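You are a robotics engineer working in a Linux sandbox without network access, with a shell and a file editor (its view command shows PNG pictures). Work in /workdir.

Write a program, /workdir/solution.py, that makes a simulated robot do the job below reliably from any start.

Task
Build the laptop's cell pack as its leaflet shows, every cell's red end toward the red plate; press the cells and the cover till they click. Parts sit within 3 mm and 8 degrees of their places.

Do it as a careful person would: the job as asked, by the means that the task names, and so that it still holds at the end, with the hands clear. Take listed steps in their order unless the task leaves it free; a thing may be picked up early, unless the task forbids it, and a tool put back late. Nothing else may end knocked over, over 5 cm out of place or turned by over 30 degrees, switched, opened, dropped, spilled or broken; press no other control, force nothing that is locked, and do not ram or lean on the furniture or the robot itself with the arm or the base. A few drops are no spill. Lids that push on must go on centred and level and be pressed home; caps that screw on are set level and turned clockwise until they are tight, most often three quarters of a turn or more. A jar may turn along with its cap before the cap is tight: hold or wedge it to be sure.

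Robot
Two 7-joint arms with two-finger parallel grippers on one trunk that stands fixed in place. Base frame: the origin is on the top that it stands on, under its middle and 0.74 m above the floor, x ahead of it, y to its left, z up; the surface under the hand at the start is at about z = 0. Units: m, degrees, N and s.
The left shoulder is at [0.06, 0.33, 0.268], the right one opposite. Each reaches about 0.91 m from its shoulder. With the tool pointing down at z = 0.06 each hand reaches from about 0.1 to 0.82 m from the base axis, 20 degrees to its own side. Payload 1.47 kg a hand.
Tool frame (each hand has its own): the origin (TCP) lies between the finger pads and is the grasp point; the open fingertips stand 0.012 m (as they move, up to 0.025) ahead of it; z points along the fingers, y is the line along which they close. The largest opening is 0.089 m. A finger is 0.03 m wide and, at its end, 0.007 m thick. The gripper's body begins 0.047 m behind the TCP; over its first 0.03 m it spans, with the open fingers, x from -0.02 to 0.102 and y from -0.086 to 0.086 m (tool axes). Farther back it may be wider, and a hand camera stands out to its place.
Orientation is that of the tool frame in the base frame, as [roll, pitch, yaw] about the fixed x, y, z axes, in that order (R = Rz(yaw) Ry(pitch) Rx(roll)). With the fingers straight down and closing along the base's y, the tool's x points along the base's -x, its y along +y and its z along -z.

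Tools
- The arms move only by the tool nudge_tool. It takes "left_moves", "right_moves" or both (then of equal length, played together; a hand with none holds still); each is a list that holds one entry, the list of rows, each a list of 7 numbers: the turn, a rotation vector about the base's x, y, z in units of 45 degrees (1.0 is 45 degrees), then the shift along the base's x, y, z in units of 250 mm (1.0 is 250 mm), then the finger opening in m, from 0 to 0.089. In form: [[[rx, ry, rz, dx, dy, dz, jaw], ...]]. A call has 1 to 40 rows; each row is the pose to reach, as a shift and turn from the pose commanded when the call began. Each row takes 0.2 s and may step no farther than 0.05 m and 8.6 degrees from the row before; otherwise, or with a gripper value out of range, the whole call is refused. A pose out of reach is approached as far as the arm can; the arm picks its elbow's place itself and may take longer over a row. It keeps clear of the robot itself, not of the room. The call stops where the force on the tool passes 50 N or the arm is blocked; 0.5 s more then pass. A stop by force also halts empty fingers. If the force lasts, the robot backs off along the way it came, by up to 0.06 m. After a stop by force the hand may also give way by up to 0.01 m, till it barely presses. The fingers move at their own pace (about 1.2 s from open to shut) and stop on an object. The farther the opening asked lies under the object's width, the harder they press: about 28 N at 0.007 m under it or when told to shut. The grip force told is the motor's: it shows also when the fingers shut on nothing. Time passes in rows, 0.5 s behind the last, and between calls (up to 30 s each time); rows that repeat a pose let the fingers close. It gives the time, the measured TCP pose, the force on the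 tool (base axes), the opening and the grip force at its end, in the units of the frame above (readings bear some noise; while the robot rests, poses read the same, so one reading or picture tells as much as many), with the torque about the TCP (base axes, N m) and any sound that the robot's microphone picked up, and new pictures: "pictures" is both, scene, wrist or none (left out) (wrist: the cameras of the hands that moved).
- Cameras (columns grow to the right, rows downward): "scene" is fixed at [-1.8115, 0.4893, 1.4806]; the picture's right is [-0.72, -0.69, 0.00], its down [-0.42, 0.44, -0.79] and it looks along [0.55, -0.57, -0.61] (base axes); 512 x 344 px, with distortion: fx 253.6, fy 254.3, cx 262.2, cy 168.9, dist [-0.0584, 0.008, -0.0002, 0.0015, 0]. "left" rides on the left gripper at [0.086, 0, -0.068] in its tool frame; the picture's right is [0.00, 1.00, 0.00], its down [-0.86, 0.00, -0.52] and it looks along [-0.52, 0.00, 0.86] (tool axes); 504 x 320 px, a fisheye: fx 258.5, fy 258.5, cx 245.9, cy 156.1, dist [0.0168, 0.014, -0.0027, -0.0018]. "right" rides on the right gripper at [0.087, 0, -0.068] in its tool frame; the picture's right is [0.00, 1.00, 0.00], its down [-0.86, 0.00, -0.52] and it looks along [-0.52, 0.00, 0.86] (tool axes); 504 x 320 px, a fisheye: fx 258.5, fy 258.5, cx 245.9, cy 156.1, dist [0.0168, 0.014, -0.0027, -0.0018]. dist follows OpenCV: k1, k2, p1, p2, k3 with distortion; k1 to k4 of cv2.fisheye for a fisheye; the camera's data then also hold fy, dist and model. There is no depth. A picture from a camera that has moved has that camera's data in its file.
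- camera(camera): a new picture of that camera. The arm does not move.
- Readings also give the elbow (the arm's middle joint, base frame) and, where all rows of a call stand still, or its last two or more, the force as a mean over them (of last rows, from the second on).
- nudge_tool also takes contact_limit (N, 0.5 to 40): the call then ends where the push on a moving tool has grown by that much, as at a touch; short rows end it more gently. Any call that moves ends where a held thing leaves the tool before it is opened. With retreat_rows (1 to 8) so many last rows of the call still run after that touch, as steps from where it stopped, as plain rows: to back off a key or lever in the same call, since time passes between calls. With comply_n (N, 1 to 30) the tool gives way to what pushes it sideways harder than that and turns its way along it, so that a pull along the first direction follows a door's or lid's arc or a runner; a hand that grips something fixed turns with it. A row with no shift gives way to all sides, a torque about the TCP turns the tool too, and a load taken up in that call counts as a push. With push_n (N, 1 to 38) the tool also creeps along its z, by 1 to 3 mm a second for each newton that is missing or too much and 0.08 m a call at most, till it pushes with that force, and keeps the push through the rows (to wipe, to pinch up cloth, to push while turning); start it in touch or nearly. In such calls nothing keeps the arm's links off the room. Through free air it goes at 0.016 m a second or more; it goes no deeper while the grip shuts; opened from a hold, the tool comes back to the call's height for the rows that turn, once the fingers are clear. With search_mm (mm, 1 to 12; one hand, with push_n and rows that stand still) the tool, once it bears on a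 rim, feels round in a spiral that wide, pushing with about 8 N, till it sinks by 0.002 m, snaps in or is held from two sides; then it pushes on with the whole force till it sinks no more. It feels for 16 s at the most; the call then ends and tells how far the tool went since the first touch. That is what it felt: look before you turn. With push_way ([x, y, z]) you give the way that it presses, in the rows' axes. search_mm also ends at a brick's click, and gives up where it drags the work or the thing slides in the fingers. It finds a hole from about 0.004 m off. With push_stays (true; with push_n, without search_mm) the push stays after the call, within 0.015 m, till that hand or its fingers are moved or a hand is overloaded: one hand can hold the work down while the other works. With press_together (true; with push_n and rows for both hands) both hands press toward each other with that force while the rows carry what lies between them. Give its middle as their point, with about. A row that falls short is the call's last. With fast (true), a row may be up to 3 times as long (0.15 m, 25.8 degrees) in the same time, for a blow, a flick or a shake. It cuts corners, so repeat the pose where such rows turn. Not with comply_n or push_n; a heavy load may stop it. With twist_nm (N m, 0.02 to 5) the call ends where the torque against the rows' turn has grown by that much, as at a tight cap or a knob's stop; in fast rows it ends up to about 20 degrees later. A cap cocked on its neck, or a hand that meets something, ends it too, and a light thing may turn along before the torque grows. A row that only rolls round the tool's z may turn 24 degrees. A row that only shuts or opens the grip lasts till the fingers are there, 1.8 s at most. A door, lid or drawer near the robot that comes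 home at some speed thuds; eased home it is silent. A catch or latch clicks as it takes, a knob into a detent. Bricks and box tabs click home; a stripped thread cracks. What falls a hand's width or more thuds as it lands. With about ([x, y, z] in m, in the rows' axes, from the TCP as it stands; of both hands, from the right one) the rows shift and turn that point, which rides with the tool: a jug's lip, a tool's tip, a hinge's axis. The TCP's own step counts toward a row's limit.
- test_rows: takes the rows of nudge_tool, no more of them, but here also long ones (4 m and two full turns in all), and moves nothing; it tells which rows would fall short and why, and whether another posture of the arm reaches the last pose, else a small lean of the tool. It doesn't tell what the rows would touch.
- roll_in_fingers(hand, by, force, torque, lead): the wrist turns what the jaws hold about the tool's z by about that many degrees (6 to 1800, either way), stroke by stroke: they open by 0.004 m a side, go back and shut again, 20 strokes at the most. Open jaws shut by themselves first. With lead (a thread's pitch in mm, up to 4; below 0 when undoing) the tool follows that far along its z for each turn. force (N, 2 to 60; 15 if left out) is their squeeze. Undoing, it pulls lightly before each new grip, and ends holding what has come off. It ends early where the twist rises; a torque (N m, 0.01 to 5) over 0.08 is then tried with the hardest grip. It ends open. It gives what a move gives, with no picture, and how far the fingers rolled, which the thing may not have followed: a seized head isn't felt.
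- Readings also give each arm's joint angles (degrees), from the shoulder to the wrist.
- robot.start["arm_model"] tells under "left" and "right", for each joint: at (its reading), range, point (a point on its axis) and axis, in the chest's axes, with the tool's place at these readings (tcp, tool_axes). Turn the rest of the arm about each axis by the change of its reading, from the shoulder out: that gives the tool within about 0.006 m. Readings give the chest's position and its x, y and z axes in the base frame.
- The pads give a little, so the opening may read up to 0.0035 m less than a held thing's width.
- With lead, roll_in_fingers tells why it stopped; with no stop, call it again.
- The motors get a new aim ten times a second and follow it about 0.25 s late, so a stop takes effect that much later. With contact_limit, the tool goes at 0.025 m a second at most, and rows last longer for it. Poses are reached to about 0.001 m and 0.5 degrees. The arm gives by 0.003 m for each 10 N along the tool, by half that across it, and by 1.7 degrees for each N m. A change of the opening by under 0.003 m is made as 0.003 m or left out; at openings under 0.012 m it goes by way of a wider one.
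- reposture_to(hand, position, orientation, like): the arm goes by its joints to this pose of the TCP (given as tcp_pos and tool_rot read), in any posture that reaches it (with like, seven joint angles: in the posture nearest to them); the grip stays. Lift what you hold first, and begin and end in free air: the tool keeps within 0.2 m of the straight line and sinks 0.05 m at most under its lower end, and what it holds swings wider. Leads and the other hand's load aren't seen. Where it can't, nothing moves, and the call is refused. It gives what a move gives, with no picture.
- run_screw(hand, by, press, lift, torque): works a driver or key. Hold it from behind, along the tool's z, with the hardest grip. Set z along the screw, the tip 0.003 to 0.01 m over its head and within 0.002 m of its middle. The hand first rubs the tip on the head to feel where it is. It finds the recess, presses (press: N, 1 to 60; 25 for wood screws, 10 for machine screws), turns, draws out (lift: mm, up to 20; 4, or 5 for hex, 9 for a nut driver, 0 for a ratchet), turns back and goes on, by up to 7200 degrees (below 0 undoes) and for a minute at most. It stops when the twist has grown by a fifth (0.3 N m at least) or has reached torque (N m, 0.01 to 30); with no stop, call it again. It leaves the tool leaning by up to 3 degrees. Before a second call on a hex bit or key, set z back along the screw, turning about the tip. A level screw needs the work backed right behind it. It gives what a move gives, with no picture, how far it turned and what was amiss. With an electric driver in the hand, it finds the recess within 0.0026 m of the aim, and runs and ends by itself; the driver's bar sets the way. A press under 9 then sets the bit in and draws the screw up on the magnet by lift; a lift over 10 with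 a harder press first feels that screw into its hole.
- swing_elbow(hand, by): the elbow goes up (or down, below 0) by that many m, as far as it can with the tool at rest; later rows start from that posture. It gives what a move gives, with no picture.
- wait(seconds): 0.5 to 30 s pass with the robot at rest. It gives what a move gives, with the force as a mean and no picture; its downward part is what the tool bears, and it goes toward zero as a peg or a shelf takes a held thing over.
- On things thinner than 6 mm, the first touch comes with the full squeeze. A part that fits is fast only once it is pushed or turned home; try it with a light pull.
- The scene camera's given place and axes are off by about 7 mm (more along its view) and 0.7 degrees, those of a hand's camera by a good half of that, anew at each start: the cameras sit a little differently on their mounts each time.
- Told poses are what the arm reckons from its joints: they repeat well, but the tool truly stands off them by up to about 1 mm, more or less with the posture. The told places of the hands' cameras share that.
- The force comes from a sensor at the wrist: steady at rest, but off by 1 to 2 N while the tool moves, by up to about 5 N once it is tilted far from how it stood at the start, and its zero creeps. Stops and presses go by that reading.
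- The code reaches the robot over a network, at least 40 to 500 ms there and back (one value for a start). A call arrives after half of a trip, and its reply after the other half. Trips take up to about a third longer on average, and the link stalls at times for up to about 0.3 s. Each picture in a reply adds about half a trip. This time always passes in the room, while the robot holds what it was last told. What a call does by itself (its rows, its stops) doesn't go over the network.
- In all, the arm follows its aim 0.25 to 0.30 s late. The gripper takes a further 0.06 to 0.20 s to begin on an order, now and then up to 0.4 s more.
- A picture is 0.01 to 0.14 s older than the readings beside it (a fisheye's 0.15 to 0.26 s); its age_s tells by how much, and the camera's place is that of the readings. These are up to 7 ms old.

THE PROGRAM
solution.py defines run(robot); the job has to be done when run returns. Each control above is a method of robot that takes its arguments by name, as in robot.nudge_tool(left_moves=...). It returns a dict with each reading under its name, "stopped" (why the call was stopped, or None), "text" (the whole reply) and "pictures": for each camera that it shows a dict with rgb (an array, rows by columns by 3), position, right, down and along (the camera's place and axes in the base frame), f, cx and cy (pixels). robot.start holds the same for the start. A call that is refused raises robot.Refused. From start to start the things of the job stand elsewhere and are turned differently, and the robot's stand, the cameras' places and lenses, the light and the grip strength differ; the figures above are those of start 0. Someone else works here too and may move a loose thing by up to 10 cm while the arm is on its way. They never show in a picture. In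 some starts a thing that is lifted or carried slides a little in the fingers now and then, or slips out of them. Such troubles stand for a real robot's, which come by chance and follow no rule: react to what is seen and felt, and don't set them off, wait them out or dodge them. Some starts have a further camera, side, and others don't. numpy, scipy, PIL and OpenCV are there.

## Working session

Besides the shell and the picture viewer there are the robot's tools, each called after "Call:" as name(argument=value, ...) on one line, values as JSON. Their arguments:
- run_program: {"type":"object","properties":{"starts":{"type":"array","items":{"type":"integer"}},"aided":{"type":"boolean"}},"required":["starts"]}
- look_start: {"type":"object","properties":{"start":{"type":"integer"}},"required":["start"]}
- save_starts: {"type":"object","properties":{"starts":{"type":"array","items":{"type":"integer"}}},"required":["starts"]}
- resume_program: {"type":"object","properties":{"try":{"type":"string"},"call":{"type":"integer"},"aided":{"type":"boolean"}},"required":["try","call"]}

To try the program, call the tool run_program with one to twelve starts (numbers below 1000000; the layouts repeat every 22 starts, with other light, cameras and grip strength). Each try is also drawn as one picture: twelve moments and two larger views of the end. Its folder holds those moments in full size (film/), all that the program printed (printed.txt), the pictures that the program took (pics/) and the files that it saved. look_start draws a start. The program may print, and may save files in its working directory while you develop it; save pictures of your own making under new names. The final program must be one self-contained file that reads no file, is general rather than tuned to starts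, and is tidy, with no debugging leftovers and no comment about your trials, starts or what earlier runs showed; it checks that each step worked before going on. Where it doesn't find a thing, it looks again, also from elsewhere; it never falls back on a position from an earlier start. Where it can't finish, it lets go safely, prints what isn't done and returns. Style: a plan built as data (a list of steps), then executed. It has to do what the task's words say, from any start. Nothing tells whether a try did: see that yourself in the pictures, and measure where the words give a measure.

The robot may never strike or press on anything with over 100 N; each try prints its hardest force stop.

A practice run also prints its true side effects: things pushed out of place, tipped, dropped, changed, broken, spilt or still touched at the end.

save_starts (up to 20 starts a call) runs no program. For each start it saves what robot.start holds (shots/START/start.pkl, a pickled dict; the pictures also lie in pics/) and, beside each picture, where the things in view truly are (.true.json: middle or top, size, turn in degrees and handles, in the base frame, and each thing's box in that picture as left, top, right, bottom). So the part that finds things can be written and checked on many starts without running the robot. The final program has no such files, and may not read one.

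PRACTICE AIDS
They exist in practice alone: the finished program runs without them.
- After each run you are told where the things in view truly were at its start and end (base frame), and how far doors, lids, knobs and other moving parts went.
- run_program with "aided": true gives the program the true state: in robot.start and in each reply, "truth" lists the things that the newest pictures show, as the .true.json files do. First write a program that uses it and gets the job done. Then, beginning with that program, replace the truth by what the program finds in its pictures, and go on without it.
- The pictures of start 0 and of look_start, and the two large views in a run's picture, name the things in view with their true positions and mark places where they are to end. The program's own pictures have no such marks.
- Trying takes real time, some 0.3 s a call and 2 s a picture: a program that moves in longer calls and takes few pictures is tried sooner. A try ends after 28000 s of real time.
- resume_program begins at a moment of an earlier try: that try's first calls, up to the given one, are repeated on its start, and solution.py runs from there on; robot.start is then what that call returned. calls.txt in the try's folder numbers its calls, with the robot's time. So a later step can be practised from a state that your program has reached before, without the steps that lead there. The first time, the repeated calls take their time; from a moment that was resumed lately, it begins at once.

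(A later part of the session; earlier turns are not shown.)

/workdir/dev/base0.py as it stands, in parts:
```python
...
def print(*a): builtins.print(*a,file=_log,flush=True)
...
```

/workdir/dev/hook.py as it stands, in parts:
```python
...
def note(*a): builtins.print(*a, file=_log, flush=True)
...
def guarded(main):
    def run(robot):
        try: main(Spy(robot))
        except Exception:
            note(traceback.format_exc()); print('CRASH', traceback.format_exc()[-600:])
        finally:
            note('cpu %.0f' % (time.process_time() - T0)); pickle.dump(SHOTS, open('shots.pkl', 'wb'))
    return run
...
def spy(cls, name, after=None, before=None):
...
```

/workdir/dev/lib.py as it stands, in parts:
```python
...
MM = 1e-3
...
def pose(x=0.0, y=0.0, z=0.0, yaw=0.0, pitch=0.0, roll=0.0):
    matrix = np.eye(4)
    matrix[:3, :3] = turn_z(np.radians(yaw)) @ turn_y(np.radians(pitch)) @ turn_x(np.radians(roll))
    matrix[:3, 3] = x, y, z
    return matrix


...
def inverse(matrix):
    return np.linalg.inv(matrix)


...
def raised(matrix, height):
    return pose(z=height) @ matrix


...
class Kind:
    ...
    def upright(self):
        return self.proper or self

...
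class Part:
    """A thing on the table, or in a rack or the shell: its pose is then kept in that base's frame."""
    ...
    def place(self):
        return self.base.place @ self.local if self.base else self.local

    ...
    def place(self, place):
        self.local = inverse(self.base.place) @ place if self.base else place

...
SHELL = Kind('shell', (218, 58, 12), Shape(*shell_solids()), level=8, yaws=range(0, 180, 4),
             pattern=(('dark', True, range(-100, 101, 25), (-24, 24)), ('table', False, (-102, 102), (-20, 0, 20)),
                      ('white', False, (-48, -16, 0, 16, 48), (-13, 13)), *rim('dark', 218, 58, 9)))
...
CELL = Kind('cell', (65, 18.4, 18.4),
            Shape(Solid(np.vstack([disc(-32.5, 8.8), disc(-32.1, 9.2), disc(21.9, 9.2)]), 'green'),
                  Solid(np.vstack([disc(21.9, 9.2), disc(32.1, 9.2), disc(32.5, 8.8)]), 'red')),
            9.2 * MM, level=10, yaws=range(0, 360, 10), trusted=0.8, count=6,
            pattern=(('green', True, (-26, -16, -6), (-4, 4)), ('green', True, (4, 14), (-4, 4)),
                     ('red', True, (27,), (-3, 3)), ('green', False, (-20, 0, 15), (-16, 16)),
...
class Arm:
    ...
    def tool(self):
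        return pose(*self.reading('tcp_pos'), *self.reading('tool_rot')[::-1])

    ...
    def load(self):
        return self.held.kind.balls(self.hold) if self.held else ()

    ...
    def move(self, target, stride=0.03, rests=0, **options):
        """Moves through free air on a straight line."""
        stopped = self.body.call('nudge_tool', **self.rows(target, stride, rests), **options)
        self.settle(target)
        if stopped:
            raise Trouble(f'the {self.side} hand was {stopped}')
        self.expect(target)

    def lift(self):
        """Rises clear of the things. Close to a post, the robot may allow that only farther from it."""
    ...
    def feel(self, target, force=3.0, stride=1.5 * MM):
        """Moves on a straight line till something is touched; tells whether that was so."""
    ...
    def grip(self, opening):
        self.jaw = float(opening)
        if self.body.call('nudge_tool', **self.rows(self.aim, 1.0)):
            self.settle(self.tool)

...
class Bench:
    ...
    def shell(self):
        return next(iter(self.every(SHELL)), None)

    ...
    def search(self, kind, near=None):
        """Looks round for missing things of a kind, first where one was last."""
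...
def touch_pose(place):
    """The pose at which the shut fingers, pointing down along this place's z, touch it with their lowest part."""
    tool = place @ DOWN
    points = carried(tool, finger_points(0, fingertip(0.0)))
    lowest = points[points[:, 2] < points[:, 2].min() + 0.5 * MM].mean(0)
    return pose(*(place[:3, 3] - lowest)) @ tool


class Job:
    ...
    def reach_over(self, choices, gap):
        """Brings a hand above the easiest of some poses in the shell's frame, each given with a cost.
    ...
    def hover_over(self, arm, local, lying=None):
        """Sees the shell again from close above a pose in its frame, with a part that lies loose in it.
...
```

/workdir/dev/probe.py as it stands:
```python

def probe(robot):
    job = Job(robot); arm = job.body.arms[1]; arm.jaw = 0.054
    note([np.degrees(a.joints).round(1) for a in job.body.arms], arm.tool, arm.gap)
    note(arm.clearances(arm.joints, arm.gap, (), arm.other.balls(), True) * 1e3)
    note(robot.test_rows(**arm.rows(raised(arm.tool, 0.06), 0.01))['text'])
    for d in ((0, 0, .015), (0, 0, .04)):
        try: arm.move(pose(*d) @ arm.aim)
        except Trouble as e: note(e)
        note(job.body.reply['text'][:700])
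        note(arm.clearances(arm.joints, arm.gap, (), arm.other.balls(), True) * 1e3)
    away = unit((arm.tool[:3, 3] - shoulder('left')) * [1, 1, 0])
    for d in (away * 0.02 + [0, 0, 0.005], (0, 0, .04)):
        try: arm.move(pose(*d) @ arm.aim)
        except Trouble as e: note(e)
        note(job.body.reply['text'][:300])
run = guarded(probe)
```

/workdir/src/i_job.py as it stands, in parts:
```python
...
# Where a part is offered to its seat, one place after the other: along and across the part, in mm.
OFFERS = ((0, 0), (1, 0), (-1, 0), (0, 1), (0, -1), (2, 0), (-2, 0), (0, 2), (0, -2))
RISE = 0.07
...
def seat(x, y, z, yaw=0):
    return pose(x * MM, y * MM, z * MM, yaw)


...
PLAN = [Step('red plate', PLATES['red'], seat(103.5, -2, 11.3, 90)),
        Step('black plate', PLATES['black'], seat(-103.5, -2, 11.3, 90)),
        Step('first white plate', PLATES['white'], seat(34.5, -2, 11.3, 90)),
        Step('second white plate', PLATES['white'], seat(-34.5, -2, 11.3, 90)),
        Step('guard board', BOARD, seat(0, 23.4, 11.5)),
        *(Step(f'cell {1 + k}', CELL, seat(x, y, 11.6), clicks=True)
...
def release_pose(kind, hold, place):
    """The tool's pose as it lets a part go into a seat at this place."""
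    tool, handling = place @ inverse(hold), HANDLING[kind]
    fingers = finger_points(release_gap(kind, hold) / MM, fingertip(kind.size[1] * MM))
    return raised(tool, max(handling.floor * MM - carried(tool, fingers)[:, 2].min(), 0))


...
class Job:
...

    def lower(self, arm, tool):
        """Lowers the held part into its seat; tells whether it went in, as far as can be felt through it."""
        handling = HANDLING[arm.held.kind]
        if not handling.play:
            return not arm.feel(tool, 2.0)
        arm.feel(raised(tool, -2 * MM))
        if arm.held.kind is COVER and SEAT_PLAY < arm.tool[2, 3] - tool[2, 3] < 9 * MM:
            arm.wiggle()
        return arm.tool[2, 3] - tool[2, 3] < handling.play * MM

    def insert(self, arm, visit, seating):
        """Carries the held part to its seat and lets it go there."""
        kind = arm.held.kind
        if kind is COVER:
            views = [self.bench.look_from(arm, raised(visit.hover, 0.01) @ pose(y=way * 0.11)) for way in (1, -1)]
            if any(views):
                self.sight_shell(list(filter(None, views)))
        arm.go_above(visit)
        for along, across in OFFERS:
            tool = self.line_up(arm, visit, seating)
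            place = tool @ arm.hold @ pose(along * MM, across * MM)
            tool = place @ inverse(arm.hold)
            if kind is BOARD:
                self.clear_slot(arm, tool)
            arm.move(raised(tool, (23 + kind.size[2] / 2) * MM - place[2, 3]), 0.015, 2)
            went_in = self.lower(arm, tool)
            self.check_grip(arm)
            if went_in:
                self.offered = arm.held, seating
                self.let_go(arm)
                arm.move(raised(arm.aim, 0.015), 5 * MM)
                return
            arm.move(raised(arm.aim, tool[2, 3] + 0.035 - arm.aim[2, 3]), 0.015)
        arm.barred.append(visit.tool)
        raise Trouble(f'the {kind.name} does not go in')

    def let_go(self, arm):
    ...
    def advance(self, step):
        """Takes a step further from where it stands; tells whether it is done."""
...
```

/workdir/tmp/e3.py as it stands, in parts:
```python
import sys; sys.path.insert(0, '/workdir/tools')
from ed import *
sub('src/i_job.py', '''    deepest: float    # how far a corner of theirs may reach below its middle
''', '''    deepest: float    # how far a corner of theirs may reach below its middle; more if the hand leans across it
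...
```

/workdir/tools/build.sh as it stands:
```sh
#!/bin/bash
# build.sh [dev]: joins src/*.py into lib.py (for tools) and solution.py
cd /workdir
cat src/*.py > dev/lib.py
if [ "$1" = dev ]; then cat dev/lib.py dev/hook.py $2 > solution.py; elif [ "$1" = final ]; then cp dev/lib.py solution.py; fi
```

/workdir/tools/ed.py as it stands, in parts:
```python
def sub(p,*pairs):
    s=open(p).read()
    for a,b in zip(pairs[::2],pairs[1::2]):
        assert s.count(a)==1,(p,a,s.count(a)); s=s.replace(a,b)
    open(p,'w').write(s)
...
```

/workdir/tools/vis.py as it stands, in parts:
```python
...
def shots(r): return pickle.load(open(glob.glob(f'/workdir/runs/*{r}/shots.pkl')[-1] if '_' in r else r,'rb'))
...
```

```bash
cd /workdir && cat tools/vis.py | head -40; python3 - <<'EOF'
import pickle,cv2,numpy as np
S=pickle.load(open('/workdir/runs/060_start106/shots.pkl','rb'))
ims=[]
for n in (66,73,92,94):
    im=cv2.imdecode(S[n]['pic']['rgb'],1)[::-1,::-1,::-1]
    ims.append(cv2.resize(im[20:260,90:410],None,fx=2.2,fy=2.2,interpolation=cv2.INTER_CUBIC))
    print(n,[(t['name'],np.round(np.array(t['centre'])*1e3,1).tolist(),t['yaw'],t['tilt']) for t in S[n]['truth'] if 'centre' in t and ('plate' in t['name'] or 'shell' in t['name'] or 'guard' in t['name'] or 'lith' in t['name']) and abs(t['centre'][0]-0.26)<0.04])
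cv2.imwrite('/workdir/tmp/m.png',np.vstack([np.hstack(ims[:2]),np.hstack(ims[2:])]))
EOF
```

```text
import sys; sys.path.insert(0,'/workdir/dev')
from lib import *
import pickle,glob,time
np.set_printoptions(precision=2,suppress=True,linewidth=170)
def tool_of(p,r):
    m=np.eye(4); m[:3,:3]=Rotation.from_euler('xyz',r,degrees=True).as_matrix(); m[:3,3]=p; return m
def he_mount(x):
    m=CAMERA_MOUNT@small_move([0,0,0,*x[3:6]]); m[:3,3]+=np.array(x[:3])*MM; return m
def ps(m): return '(%.1f %.1f %.1f|%.1f)' % (*m[:3, 3] * 1e3, heading(m))
def shots(r): return pickle.load(open(glob.glob(f'/workdir/runs/*{r}/shots.pkl')[-1] if '_' in r else r,'rb'))
def vw(s,mount=None):
    pic={**s['pic'],'rgb':cv2.imdecode(s['pic']['rgb'],1)}
    v=View(pic,s['tool'],s['mount'] if mount is None else mount,[(hand_shape(s['gap']),s['tool'])]); v.s=s; return v
def tpose(t): return pose(*t['centre'],yaw=t['yaw'])
def img(view,k=1,g=.7):
    return cv2.resize((255*np.clip(view.rgb[...,::-1]/255,0,1)**g).astype(np.uint8),None,fx=k,fy=k,interpolation=cv2.INTER_CUBIC if k>=1 else cv2.INTER_AREA)
def draw(view,items,k=2,crop=None,g=.7,rot=True):
    im=img(view,k,g); allp=[]
    for shape,place,covers in items:
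        e=find_edges(view,shape,place,2,covers); px=view.pixels(carried(place,e.points)); m=e.misses(place); allp.append(px)
        for p,c,d in zip(px,e.clear,m):
            cv2.circle(im,tuple(int(round(v*16)) for v in (p+.5)*k-.5),14,(0,255,255) if c and abs(d)<1 else (255,0,255),-1,cv2.LINE_AA,4)
    if crop:
        p=np.vstack(allp); c=(p.min(0)+p.max(0))/2*k if len(p) else np.zeros(2)
        im=cv2.getRectSubPix(im,crop,(float(round(c[0])),float(round(c[1]))))
    return im[::-1,::-1].copy() if rot else im
def grid(ims,cols,f='/workdir/tmp/m.png'):
    h=max(i.shape[0] for i in ims); w=max(i.shape[1] for i in ims); M=np.zeros((-(-len(ims)//cols)*h,cols*w,3),np.uint8)
    for k,i in enumerate(ims): M[k//cols*h:k//cols*h+i.shape[0],k%cols*w:k%cols*w+i.shape[1]]=i
    cv2.imwrite(f,M)
def label(im,t):
    im=np.ascontiguousarray(im); cv2.putText(im,t,(3,14),0,.45,(0,0,0),3); cv2.putText(im,t,(3,14),0,.45,(255,255,255),1); return im
66 [('lower battery shell', [261.0, 332.0, 6.0], -90.0, 0), ('black contact plate', [260.0, 436.0, 11.0], -91.0, 0), ('white contact plate', [258.0, 297.0, 11.0], -90.0, 0), ('white contact plate', [259.0, 367.0, 11.0], -90.0, 8), ('red contact plate', [258.0, 228.0, 11.0], -90.0, 7), ('green guard board', [284.0, 332.0, 12.0], -90.0, 0), ('green lithium cell', [270.0, 263.0, 12.0], -90.0, 10), ('green lithium cell', [270.0, 332.0, 12.0], -90.0, 33), ('green lithium cell', [270.0, 401.0, 62.0], -91.0, 0)]
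73 [('lower battery shell', [261.0, 332.0, 6.0], -90.0, 0), ('black contact plate', [259.0, 436.0, 11.0], -91.0, 0), ('white contact plate', [258.0, 297.0, 11.0], -90.0, 0), ('white contact plate', [258.0, 367.0, 11.0], -90.0, 8), ('red contact plate', [258.0, 228.0, 11.0], -90.0, 7), ('green guard board', [284.0, 332.0, 12.0], -90.0, 0), ('green lithium cell', [270.0, 263.0, 12.0], -90.0, 10), ('green lithium cell', [270.0, 332.0, 12.0], -90.0, 33), ('green lithium cell', [270.0, 403.0, 61.0], -91.0, 2)]
92 [('lower battery shell', [261.0, 332.0, 6.0], -90.0, 0), ('black contact plate', [260.0, 436.0, 11.0], -91.0, 0), ('white contact plate', [258.0, 297.0, 11.0], -90.0, 0), ('white contact plate', [259.0, 366.0, 11.0], -90.0, 0), ('red contact plate', [258.0, 228.0, 11.0], -90.0, 7), ('green guard board', [284.0, 332.0, 12.0], -90.0, 0), ('green lithium cell', [270.0, 263.0, 12.0], -90.0, 10), ('green lithium cell', [270.0, 332.0, 12.0], -90.0, 33), ('green lithium cell', [270.0, 401.0, 58.0], -91.0, 10)]
94 [('lower battery shell', [261.0, 332.0, 6.0], -90.0, 0), ('black contact plate', [260.0, 436.0, 11.0], -90.0, 0), ('white contact plate', [258.0, 297.0, 11.0], -90.0, 0), ('white contact plate', [259.0, 366.0, 11.0], -90.0, 0), ('red contact plate', [258.0, 228.0, 11.0], -90.0, 7), ('green guard board', [284.0, 331.0, 12.0], -90.0, 0), ('green lithium cell', [270.0, 263.0, 12.0], -90.0, 10), ('green lithium cell', [270.0, 332.0, 12.0], -90.0, 33), ('green lithium cell', [271.0, 401.0, 12.0], -90.0, 35)]
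```

View /workdir/tmp/m.png

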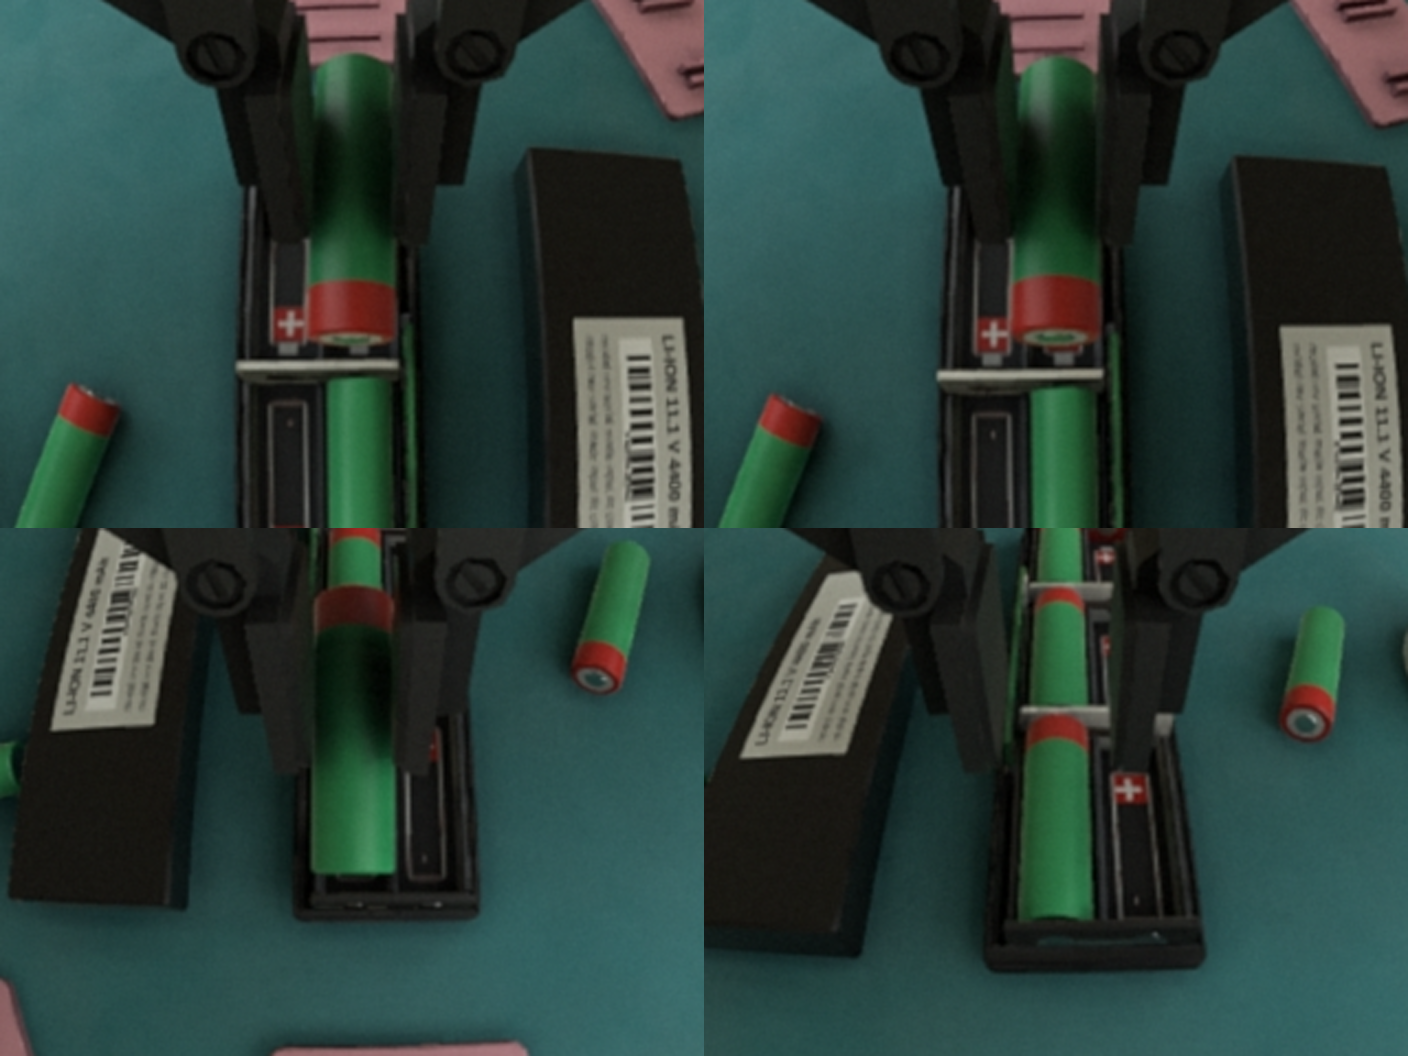

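```bash
cd /workdir && cat > tools/tilts.py <<'EOF'
import glob,re,sys,collections,pickle,numpy as np
rows=[]
for d in sorted(glob.glob('/workdir/runs/0*_start*')):
    b=int(d.split('/')[-1][:3])
    if not int(sys.argv[1])<=b<=int(sys.argv[2]): continue
    try: L=open(d+'/log.txt').read().split('\n'); S=pickle.load(open(d+'/shots.pkl','rb'))
    except: continue
    pic=None; cur=None; step=''
    for l in L:
        m=re.search(r'PIC(\d+)',l)
        if m: pic=int(m[1])
        if l.startswith('== STEP'): step=l[8:14]
        m=re.match(r' take cell .* lean (-?\d+) (-?\d+) open (\d+)',l)
        if m: lean=(abs(int(m[1])),abs(int(m[2])))
        if l.startswith(' insert'): cur=None
        if l.startswith('   book cell'):
            s=S[pic]; T=[t for t in s['truth'] if 'contact plate' in t['name'] and 'centre' in t and np.linalg.norm(np.array(t['centre'][:2])-s['tool'][:2,3])<0.06]
            tl=[min(t['tilt'],180-t['tilt']) for t in T]
            if cur is None: cur=[d.split('/')[-1],step,lean,[]]; rows.append(cur)
            cur[3].append(tl)
print(len(rows), collections.Counter(len(r[3]) for r in rows))
print('first-offer max tilt', collections.Counter(max(r[3][0],default=-1) for r in rows))
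for r in rows:
    if len(r[3])>2: print(r)
EOF
python3 tools/tilts.py 40 60
```

```text
397 Counter({1: 363, 2: 17, 3: 8, 9: 4, 4: 3, 6: 2})
first-offer max tilt Counter({0: 382, 8: 10, 7: 4, 1: 1})
['045_start18', 'cell 2', (0, 0), [[0, 0], [0, 0], [0, 0]]]
['045_start18', 'cell 5', (0, 0), [[0, 0], [0, 0], [0, 0], [0, 0], [0, 0], [0, 0], [0, 0], [0, 0], [0, 0]]]
['046_start43', 'cell 6', (20, 18), [[0], [0], [0], [0], [0], [0, 0]]]
['050_start51', 'cell 5', (0, 0), [[0, 0], [0, 0], [0, 0]]]
['051_start49', 'cell 3', (0, 0), [[0, 0], [0, 0], [0, 0], [0, 0]]]
['052_start59', 'cell 4', (0, 0), [[0, 0], [0, 0], [0, 0]]]
['053_start63', 'cell 3', (0, 0), [[0, 8], [0, 8], [0, 8], [0, 8], [0, 8], [0, 8], [0, 7], [0, 7], [0, 8]]]
['053_start70', 'cell 4', (0, 0), [[0, 0], [0, 0], [0, 0]]]
['054_start70', 'cell 6', (0, 0), [[0, 0], [0, 0], [0, 0]]]
['054_start72', 'cell 6', (0, 0), [[0, 0], [0, 0], [0, 0], [0, 0]]]
['055_start75', 'cell 1', (0, 0), [[0, 0], [0, 0], [0, 0], [0, 0]]]
['059_start101', 'cell 6', (20, 18), [[0, 0], [0, 1], [0, 0]]]
['059_start104', 'cell 3', (20, 0), [[7, 8], [7, 8], [7, 8], [7, 8], [7, 8], [7, 8]]]
['060_start106', 'cell 1', (20, 0), [[0, 0], [0, 0], [0, 0]]]
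['060_start106', 'cell 3', (20, 0), [[0, 8], [0, 8], [0, 8], [0, 8], [0, 8], [0, 8], [0, 8], [0, 8], [0, 8]]]
['060_start106', 'cell 3', (20, 0), [[0, 8], [0, 8], [0, 8], [0, 8], [0, 8], [0, 8], [0, 8], [0, 8], [0, 8]]]
['060_start106', 'cell 3', (20, 0), [[0, 8], [0, 0], [0, 0]]]
```

```bash
cd /workdir && cat > tmp/e4.py <<'EOF'
import sys; sys.path.insert(0, '/workdir/tools')
from ed import *
sub('src/i_job.py', '''OFFERS = ((0, 0), (1, 0), (-1, 0), (0, 1), (0, -1), (2, 0), (-2, 0), (0, 2), (0, -2))''',
'''OFFERS = ((0, 0), (1, 0), (-1, 0), (0, 0), (0, 1), (0, -1), (2, 0), (-2, 0), (0, 2), (0, -2))''',
'''    def lower(self, arm, tool):''', '''    def spread_plates(self, arm, seating):
        """Dips each end of the held cell into its pocket in turn, and pushes the plate there upright."""
        above, start = raised(self.bench.shell.place @ seating, 16 * MM), arm.aim
        for way in (1, -1):
            inside, outside = (release_pose(CELL, arm.hold, above @ pose(way * along * MM, pitch=8 * way))
                               for along in (-4, 2))
            arm.move(raised(inside, 0.012), 0.015)
            if not arm.feel(inside, 2.0):
                arm.feel(outside, 2.0)
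                arm.move(inside)
            arm.move(raised(inside, 0.012), 5 * MM)
        arm.move(start, 0.015)

    def lower(self, arm, tool):''',
'''            arm.move(raised(arm.aim, tool[2, 3] + 0.035 - arm.aim[2, 3]), 0.015)
''', '''            arm.move(raised(arm.aim, tool[2, 3] + 0.035 - arm.aim[2, 3]), 0.015)
            if kind is CELL and along < 0:
                self.spread_plates(arm, seating)
''')
EOF
python3 tmp/e4.py
python3 - <<'EOF'
import pickle,numpy as np
S=pickle.load(open('/workdir/runs/060_start106/shots.pkl','rb'))
s=S[67]; print(s['call'])
r=[x for x in S if x['hand']=='right'][-1]
open('/workdir/dev/probe.py','w').write(f'''
def probe(robot):
    job = Job(robot); arm = job.body.arms[0]; arm.jaw = 0.0074
    arm.mount[:] = np.array({s['mount'].tolist()}); job.body.arms[1].mount[:] = np.array({r['mount'].tolist()})
    job.body.room.stands = []; job.body.room.walls = np.array([0.77, 0.98])
    job.bench.parts = [Part(SHELL, pose(0.2602, 0.3321, 0, -91.2))]
    for st in PLAN[:7]: job.bench.seat(Part(st.kind, pose()), st.seat)
    arm.held, arm.hold = Part(CELL, pose()), np.array({s['hold'].tolist()})
    job.bench.parts.append(arm.held)
    f = Job.line_up
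    def g(self, *a):
        r = f(self, *a); note('   plates', [(t['name'][:5], t['centre'][1], t['tilt']) for t in SHOTS[-1]['truth'] if 'contact plate' in t['name']]); return r
    Job.line_up = g
    job.advance(PLAN[7])
run = guarded(probe)
''')
EOF
tools/build.sh dev dev/probe.py
```

```text
281
```

Call:
resume_program(try="060_start106", call=281, aided=true)

```text
start 106: the program ran to its end; ended at 510 s after 17 calls; force stops 0; side effects: none; picture: runs/061_start106/film.png
truly, at the start (base frame, m): lower battery shell middle [0.262, 0.33, 0.006], turned -90.0 degrees; black contact plate middle [0.404, 0.523, 0.014], turned -71.0 degrees; white contact plate middle [0.378, 0.599, 0.014], turned -71.0 degrees; white contact plate middle [0.417, 0.485, 0.014], turned -71.0 degrees; red contact plate middle [0.391, 0.561, 0.014], turned -71.0 degrees; green guard board middle [0.365, 0.103, 0.014], turned -99.0 degrees; green lithium cell middle [0.316, 0.718, 0.009], turned -26.0 degrees; green lithium cell middle [0.174, 0.589, 0.009], turned 50.0 degrees; green lithium cell middle [0.438, 0.395, 0.009], turned 10.0 degrees; green lithium cell middle [0.446, 0.193, 0.009], turned 51.0 degrees; green lithium cell middle [0.173, 0.331, 0.009], turned 66.0 degrees; green lithium cell middle [0.131, 0.005, 0.009], turned -39.0 degrees; battery cover middle [0.352, 0.328, 0.01], turned -91.0 degrees; pink board rack middle [0.365, 0.103, 0.006], turned -99.0 degrees; letter y keycap middle [0.326, -0.052, 0.006], turned 80.0 degrees; letter c keycap middle [0.322, -0.106, 0.006], turned -96.0 degrees
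truly, at the end (base frame, m): lower battery shell middle [0.26, 0.332, 0.006], turned -90.0 degrees; black contact plate middle [0.259, 0.435, 0.011], turned -90.0 degrees; white contact plate middle [0.258, 0.297, 0.011], turned -90.0 degrees; white contact plate middle [0.258, 0.366, 0.011], turned -90.0 degrees; red contact plate middle [0.258, 0.228, 0.011], turned -90.0 degrees; green guard board middle [0.284, 0.332, 0.012], turned -90.0 degrees; green lithium cell middle [0.269, 0.261, 0.02], turned -92.0 degrees; green lithium cell middle [0.27, 0.332, 0.012], turned -90.0 degrees; green lithium cell middle [0.271, 0.401, 0.012], turned -90.0 degrees; green lithium cell middle [0.446, 0.193, 0.009], turned 51.0 degrees; green lithium cell middle [0.173, 0.331, 0.009], turned 66.0 degrees; green lithium cell middle [0.131, 0.005, 0.009], turned -39.0 degrees; battery cover middle [0.352, 0.328, 0.01], turned -91.0 degrees; pink cell rest middle [0.258, 0.55, 0.004], turned -90.0 degrees; pink plate rack middle [0.398, 0.542, 0.006], turned -71.0 degrees; pink cell rest middle [0.258, 0.11, 0.004], turned -90.0 degrees
```

```bash
cd /workdir && cut -c1-190 runs/061_start106/log.txt; python3 - <<'EOF'
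import pickle,numpy as np
S=pickle.load(open('/workdir/runs/061_start106/shots.pkl','rb'))
for s in S: print([(t['centre'],t['tilt']) for t in s['truth'] if 'lith' in t['name'] and abs(t['centre'][0]-0.27)<0.02])
EOF
```

```text
== STEP cell 3 cpu 0
 insert
  #1 t488 rep l J[ 20 -55 -60 163 -30  66 -96] off 1 -> [271.1 409.8 120.3] g18.4 F[-0.1  0.3  0.2]  
  #2 t488 nud l d[0. 0. 0.] r0.0 n1 PIC0 -> [270.8 409.4 119.8] g18.4 F[-0.1  0.2  0.2]  
   hold cell  [0.0 -0.0 0.0|p0.0 y-0.0] 0.57 0.34 0.33 0.10 0.14 0.03
   track shell True (260.2 332.1 0.0|-91.3) p-0.0 ERR[-0.1 0.2 0.0|-1.3] tilt0 0.83
  #3 t490 nud l d[  0.14   0.   -35.  ] r0.1 n4 PIC1 -> [271.1 409.2  84.5] g18.4 F[-0.5  0.5  0.3]  
   hold cell  [0.0 0.0 0.0|p-0.0 y0.0] 0.76 0.80
   track shell True (260.0 331.7 0.0|-91.2) p-0.0 ERR[0.3 0.0 0.0|-1.2] tilt0 0.83
   book cell ERR[0.2 -0.1 -0.4|-0.2] tilt0
   plates [('black', 0.435, 0), ('white', 0.297, 0), ('white', 0.366, 0), ('red c', 0.228, 7)]
  #4 t492 nud l d[ -0.28  -0.46 -29.64] r0.1 n4 -> [269.9 408.8  55.4] g18.4 F[-0.3  0.1  0.3]  
  #5 t493 nud l d[ 0.18  0.   -5.36] r0.0 n4 lim2 -> [270.9 409.1  49.6] g18.4 F[-0.2  0.2  0.1]  
  #6 t495 nud l d[0. 0. 0.] r0.0 n1 -> [271.  409.2  49.5] g23.2 F[-0.3  0.3  0.6]  
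  #7 t496 nud l d[ 0.  0. 15.] r0.0 n3 -> [270.4 408.8  64.9] g23.2 F[-0.5  0.2  0.5]  
 press_home
  #8 t497 nud l d[ 0.   0.  35.1] r0.0 n2 -> [271.2 408.7 100.6] g23.2 F[-0.5 -0.1  0.8]  
  #9 t498 rep l J[ 12 -25 -26 157 -16  67 -92] off 1 -> [272.5 400.7 116. ] g23.2 F[-0.5  0.3  0.6]  
   over left (-69.0 10.9 46.2|-0.0) lean 20
  #10 t500 nud l d[  0.   0. -40.] r0.0 n4 PIC2 -> [272.1 400.4  76.6] g23.2 F[-0.9  0.4  0.6]  
   track shell True (259.3 331.8 0.0|-91.4) p-0.0 ERR[0.3 -0.7 0.0|-1.4] tilt0 0.75
  #11 t501 nud l d[-0.57  0.08 -5.  ] r0.2 n1 -> [272.1 401.1  71.1] g23.2 F[-0.7  0.4  0.6]  
  #12 t502 nud l d[0. 0. 0.] r0.0 n1 -> [272.  401.1  71. ] g0.0 F[-0.7  0.2  0.5]  
  #13 t506 nud l d[  0.   0. -29.] r0.0 n15 lim3 -> [272.  400.5  45. ] g0.0 F[-1.   0.5  1.2]  STOP stopped in row 15 (left hand): the force on the tool changed by as much as was asked; the
  #14 t507 nud l d[-0.05  0.05 -1.8 ] r0.0 n3 -> [273.  400.5  45. ] g0.0 F[-1.4 -0.9  6.9]  
  #15 t508 nud l d[-0.11 -0.17 -1.8 ] r0.0 n3 -> [273.3 400.6  44.9] g0.0 F[-2.7 -1.2 13. ] snap 
  #16 t509 nud l d[ 1.45  0.22 13.5 ] r0.1 n3 -> [272.8 400.5  54.7] g0.0 F[-0.8  0.5  0.4]  
  #17 t510 nud l d[ 0.   0.  45.3] r0.0 n2 -> [272.9 400.5 100.3] g0.0 F[-0.2  0.8  0.6]  
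cpu 1
[([0.269, 0.261, 0.02], 17), ([0.27, 0.332, 0.012], 16), ([0.27, 0.401, 0.098], 0)]
[([0.269, 0.261, 0.02], 17), ([0.27, 0.332, 0.012], 16), ([0.271, 0.401, 0.062], 0)]
[([0.269, 0.261, 0.02], 17), ([0.27, 0.332, 0.012], 16), ([0.27, 0.401, 0.012], 7)]
```

```bash
cd /workdir && cat > dev/tilt.py <<'EOF'
# stress: the plates are tipped toward a pocket before its cell goes in
_carry = Job.carry_out
def carry_(self, step):
    if step.name in ('cell 1', 'cell 2', 'cell 3'):
        for way in (1, -1):
            x = step.seat[0, 3] / MM + way * 34.5
            try:
                arm, local = self.reach_over([(1, touch_pose(seat(x + way * 14, -8, 16, yaw))) for yaw in (90, 270)], 0.0)
                tool = self.hover_over(arm, local); arm.grip(0.0); arm.move(raised(tool, 0.01)); 
                if not arm.feel(tool): arm.feel(pose(*self.bench.shell.place[:3, 0] * -way * 8 * MM) @ tool, 2.0)
                arm.move(raised(arm.aim, 0.01), 3 * MM); arm.lift()
            except Trouble as e: note('sabotage', e)
    if step.name == 'cell 5': raise KeyError('enough')
    return _carry(self, step)
Job.carry_out = carry_
_line = Job.line_up
def line_(self, arm, *a):
    r = _line(self, arm, *a)
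    if arm.held.kind is CELL: note('!! plates', [(t['name'][:3], round((inverse(self.bench.shell.place) @ np.r_[t['centre'], 1])[0] * 1e3, 1), t['tilt']) for t in SHOTS[-1]['truth'] if 'contact plate' in t['name']])
    return r
Job.line_up = line_
spy(Job, 'spread_plates', None, lambda *a: note('!! spread'))
run = guarded(run)
EOF
tools/build.sh dev dev/tilt.py
```

```text
(no output)
```

Call:
run_program(starts=[12,71,106], aided=true)

```text
start 12: the program ran to its end; ended at 815 s after 402 calls; force stops 0; side effects: none; picture: runs/062_start12/film.png
truly, at the start (base frame, m): lower battery shell middle [0.267, -0.083, 0.006], turned -89.0 degrees; black contact plate middle [0.352, 0.167, 0.014], turned -88.0 degrees; white contact plate middle [0.35, 0.247, 0.014], turned -88.0 degrees; white contact plate middle [0.354, 0.127, 0.014], turned -88.0 degrees; red contact plate middle [0.351, 0.207, 0.014], turned -88.0 degrees; green guard board middle [0.347, -0.296, 0.014], turned -72.0 degrees; green lithium cell middle [0.096, 0.19, 0.009], turned 86.0 degrees; green lithium cell middle [0.186, -0.022, 0.009], turned 96.0 degrees; green lithium cell middle [0.135, -0.14, 0.009], turned 17.0 degrees; green lithium cell middle [0.451, -0.256, 0.009], turned 83.0 degrees; green lithium cell middle [0.349, -0.399, 0.009], turned 15.0 degrees; green lithium cell middle [0.192, -0.27, 0.013], turned 172.0 degrees; battery cover middle [0.352, -0.065, 0.01], turned -88.0 degrees; battery leaflet middle [0.508, 0.041, 0.133], turned -89.0 degrees; pink plate rack middle [0.352, 0.187, 0.006], turned -88.0 degrees; pink board rack middle [0.347, -0.296, 0.006], turned -72.0 degrees
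truly, at the end (base frame, m): lower battery shell middle [0.266, -0.083, 0.006], turned -89.0 degrees; black contact plate middle [0.263, 0.02, 0.011], turned -89.0 degrees; white contact plate middle [0.264, -0.049, 0.011], turned -89.0 degrees; white contact plate middle [0.265, -0.118, 0.011], turned -89.0 degrees; red contact plate middle [0.265, -0.187, 0.011], turned -89.0 degrees; green guard board middle [0.348, -0.296, 0.014], turned -71.0 degrees; green lithium cell middle [0.096, 0.19, 0.009], turned 86.0 degrees; green lithium cell middle [0.186, -0.022, 0.009], turned 96.0 degrees; green lithium cell middle [0.135, -0.14, 0.009], turned 17.0 degrees; green lithium cell middle [0.451, -0.256, 0.009], turned 83.0 degrees; green lithium cell middle [0.349, -0.399, 0.009], turned 15.0 degrees; green lithium cell middle [0.192, -0.27, 0.013], turned 172.0 degrees; battery cover middle [0.352, -0.065, 0.01], turned -88.0 degrees; pink board rack middle [0.347, -0.296, 0.006], turned -72.0 degrees; pink cell rest middle [0.247, -0.292, 0.004], turned -87.0 degrees; letter y keycap middle [0.326, -0.452, 0.006], turned 80.0 degrees
first white plate: the left hand was stopped in row 4 (left hand): the held thing left the tool; the commanded pose is now the measured one
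guard board: the right hand was stopped in row 4 (right hand): the held thing left the tool; the commanded pose is now the measured one
guard board: no guard board was found
guard board: no guard board was found
guard board: no guard board was found
Not done: guard board, cell 1, cell 2, cell 3, cell 4, cell 5, cell 6, cover

start 71: the program ran to its end; ended at 634 s after 394 calls; force stops 0; side effects: none; picture: runs/062_start71/film.png
truly, at the start (base frame, m): lower battery shell middle [0.303, -0.094, 0.006], turned -97.0 degrees; black contact plate middle [0.407, 0.144, 0.014], turned -81.0 degrees; white contact plate middle [0.393, 0.223, 0.014], turned -81.0 degrees; white contact plate middle [0.413, 0.104, 0.014], turned -81.0 degrees; red contact plate middle [0.4, 0.183, 0.014], turned -81.0 degrees; green guard board middle [0.362, -0.296, 0.014], turned -95.0 degrees; green lithium cell middle [0.055, 0.165, 0.009], turned 57.0 degrees; green lithium cell middle [0.162, 0.201, 0.009], turned -51.0 degrees; green lithium cell middle [0.362, 0.071, 0.009], turned -116.0 degrees; green lithium cell middle [0.19, -0.022, 0.009], turned -178.0 degrees; green lithium cell middle [0.466, -0.306, 0.009], turned 137.0 degrees; green lithium cell middle [0.21, -0.367, 0.012], turned 157.0 degrees; battery cover middle [0.438, -0.083, 0.01], turned -112.0 degrees; pink plate rack middle [0.403, 0.164, 0.006], turned -81.0 degrees; pink cell rest middle [0.258, 0.15, 0.004], turned -90.0 degrees; battery leaflet middle [0.626, -0.109, 0.133], turned -89.0 degrees
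truly, at the end (base frame, m): lower battery shell middle [0.302, -0.094, 0.006], turned -97.0 degrees; black contact plate middle [0.315, 0.009, 0.011], turned -97.0 degrees; white contact plate middle [0.305, -0.06, 0.011], turned -97.0 degrees; white contact plate middle [0.296, -0.128, 0.011], turned -97.0 degrees; red contact plate middle [0.287, -0.197, 0.011], turned -97.0 degrees; green guard board middle [0.326, -0.097, 0.012], turned -97.0 degrees; green lithium cell middle [0.055, 0.165, 0.009], turned 57.0 degrees; green lithium cell middle [0.281, -0.161, 0.012], turned -97.0 degrees; green lithium cell middle [0.312, -0.095, 0.012], turned -97.0 degrees; green lithium cell middle [0.303, -0.164, 0.012], turned -97.0 degrees; green lithium cell middle [0.32, -0.027, 0.012], turned -97.0 degrees; green lithium cell middle [0.21, -0.367, 0.012], turned 157.0 degrees; battery cover middle [0.438, -0.083, 0.01], turned -112.0 degrees; letter y keycap middle [0.326, -0.452, 0.006], turned 80.0 degrees; letter m keycap middle [0.274, -0.452, 0.006], turned -105.0 degrees; letter c keycap middle [0.322, -0.506, 0.006], turned -96.0 degrees
Stopping: KeyError('enough')
Not done: cell 5, cell 6, cover

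start 106: the program ran to its end; ended at 728 s after 450 calls; force stops 0; side effects: none; picture: runs/062_start106/film.png
truly, at the start (base frame, m): lower battery shell middle [0.262, 0.33, 0.006], turned -90.0 degrees; black contact plate middle [0.404, 0.523, 0.014], turned -71.0 degrees; white contact plate middle [0.378, 0.599, 0.014], turned -71.0 degrees; white contact plate middle [0.417, 0.485, 0.014], turned -71.0 degrees; red contact plate middle [0.391, 0.561, 0.014], turned -71.0 degrees; green guard board middle [0.365, 0.103, 0.014], turned -99.0 degrees; green lithium cell middle [0.316, 0.718, 0.009], turned -26.0 degrees; green lithium cell middle [0.174, 0.589, 0.009], turned 50.0 degrees; green lithium cell middle [0.438, 0.395, 0.009], turned 10.0 degrees; green lithium cell middle [0.446, 0.193, 0.009], turned 51.0 degrees; green lithium cell middle [0.173, 0.331, 0.009], turned 66.0 degrees; green lithium cell middle [0.131, 0.005, 0.009], turned -39.0 degrees; battery cover middle [0.352, 0.328, 0.01], turned -91.0 degrees; pink board rack middle [0.365, 0.103, 0.006], turned -99.0 degrees; letter y keycap middle [0.326, -0.052, 0.006], turned 80.0 degrees; letter c keycap middle [0.322, -0.106, 0.006], turned -96.0 degrees
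truly, at the end (base frame, m): lower battery shell middle [0.259, 0.331, 0.006], turned -90.0 degrees; black contact plate middle [0.258, 0.435, 0.011], turned -90.0 degrees; white contact plate middle [0.257, 0.297, 0.011], turned -91.0 degrees; white contact plate middle [0.257, 0.366, 0.011], turned -90.0 degrees; red contact plate middle [0.257, 0.227, 0.011], turned -90.0 degrees; green guard board middle [0.283, 0.331, 0.012], turned -90.0 degrees; green lithium cell middle [0.316, 0.718, 0.009], turned -26.0 degrees; green lithium cell middle [0.269, 0.4, 0.012], turned -90.0 degrees; green lithium cell middle [0.269, 0.331, 0.012], turned -90.0 degrees; green lithium cell middle [0.268, 0.262, 0.012], turned -90.0 degrees; green lithium cell middle [0.173, 0.331, 0.009], turned 66.0 degrees; green lithium cell middle [0.246, 0.262, 0.012], turned -90.0 degrees; battery cover middle [0.352, 0.328, 0.01], turned -91.0 degrees; pink cell rest middle [0.258, 0.55, 0.004], turned -90.0 degrees; pink plate rack middle [0.398, 0.542, 0.006], turned -71.0 degrees
cell 1: the right hand was stopped in row 2 (right hand): the held thing left the tool; the commanded pose is now the measured one
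Stopping: KeyError('enough')
Not done: cell 5, cell 6, cover
```

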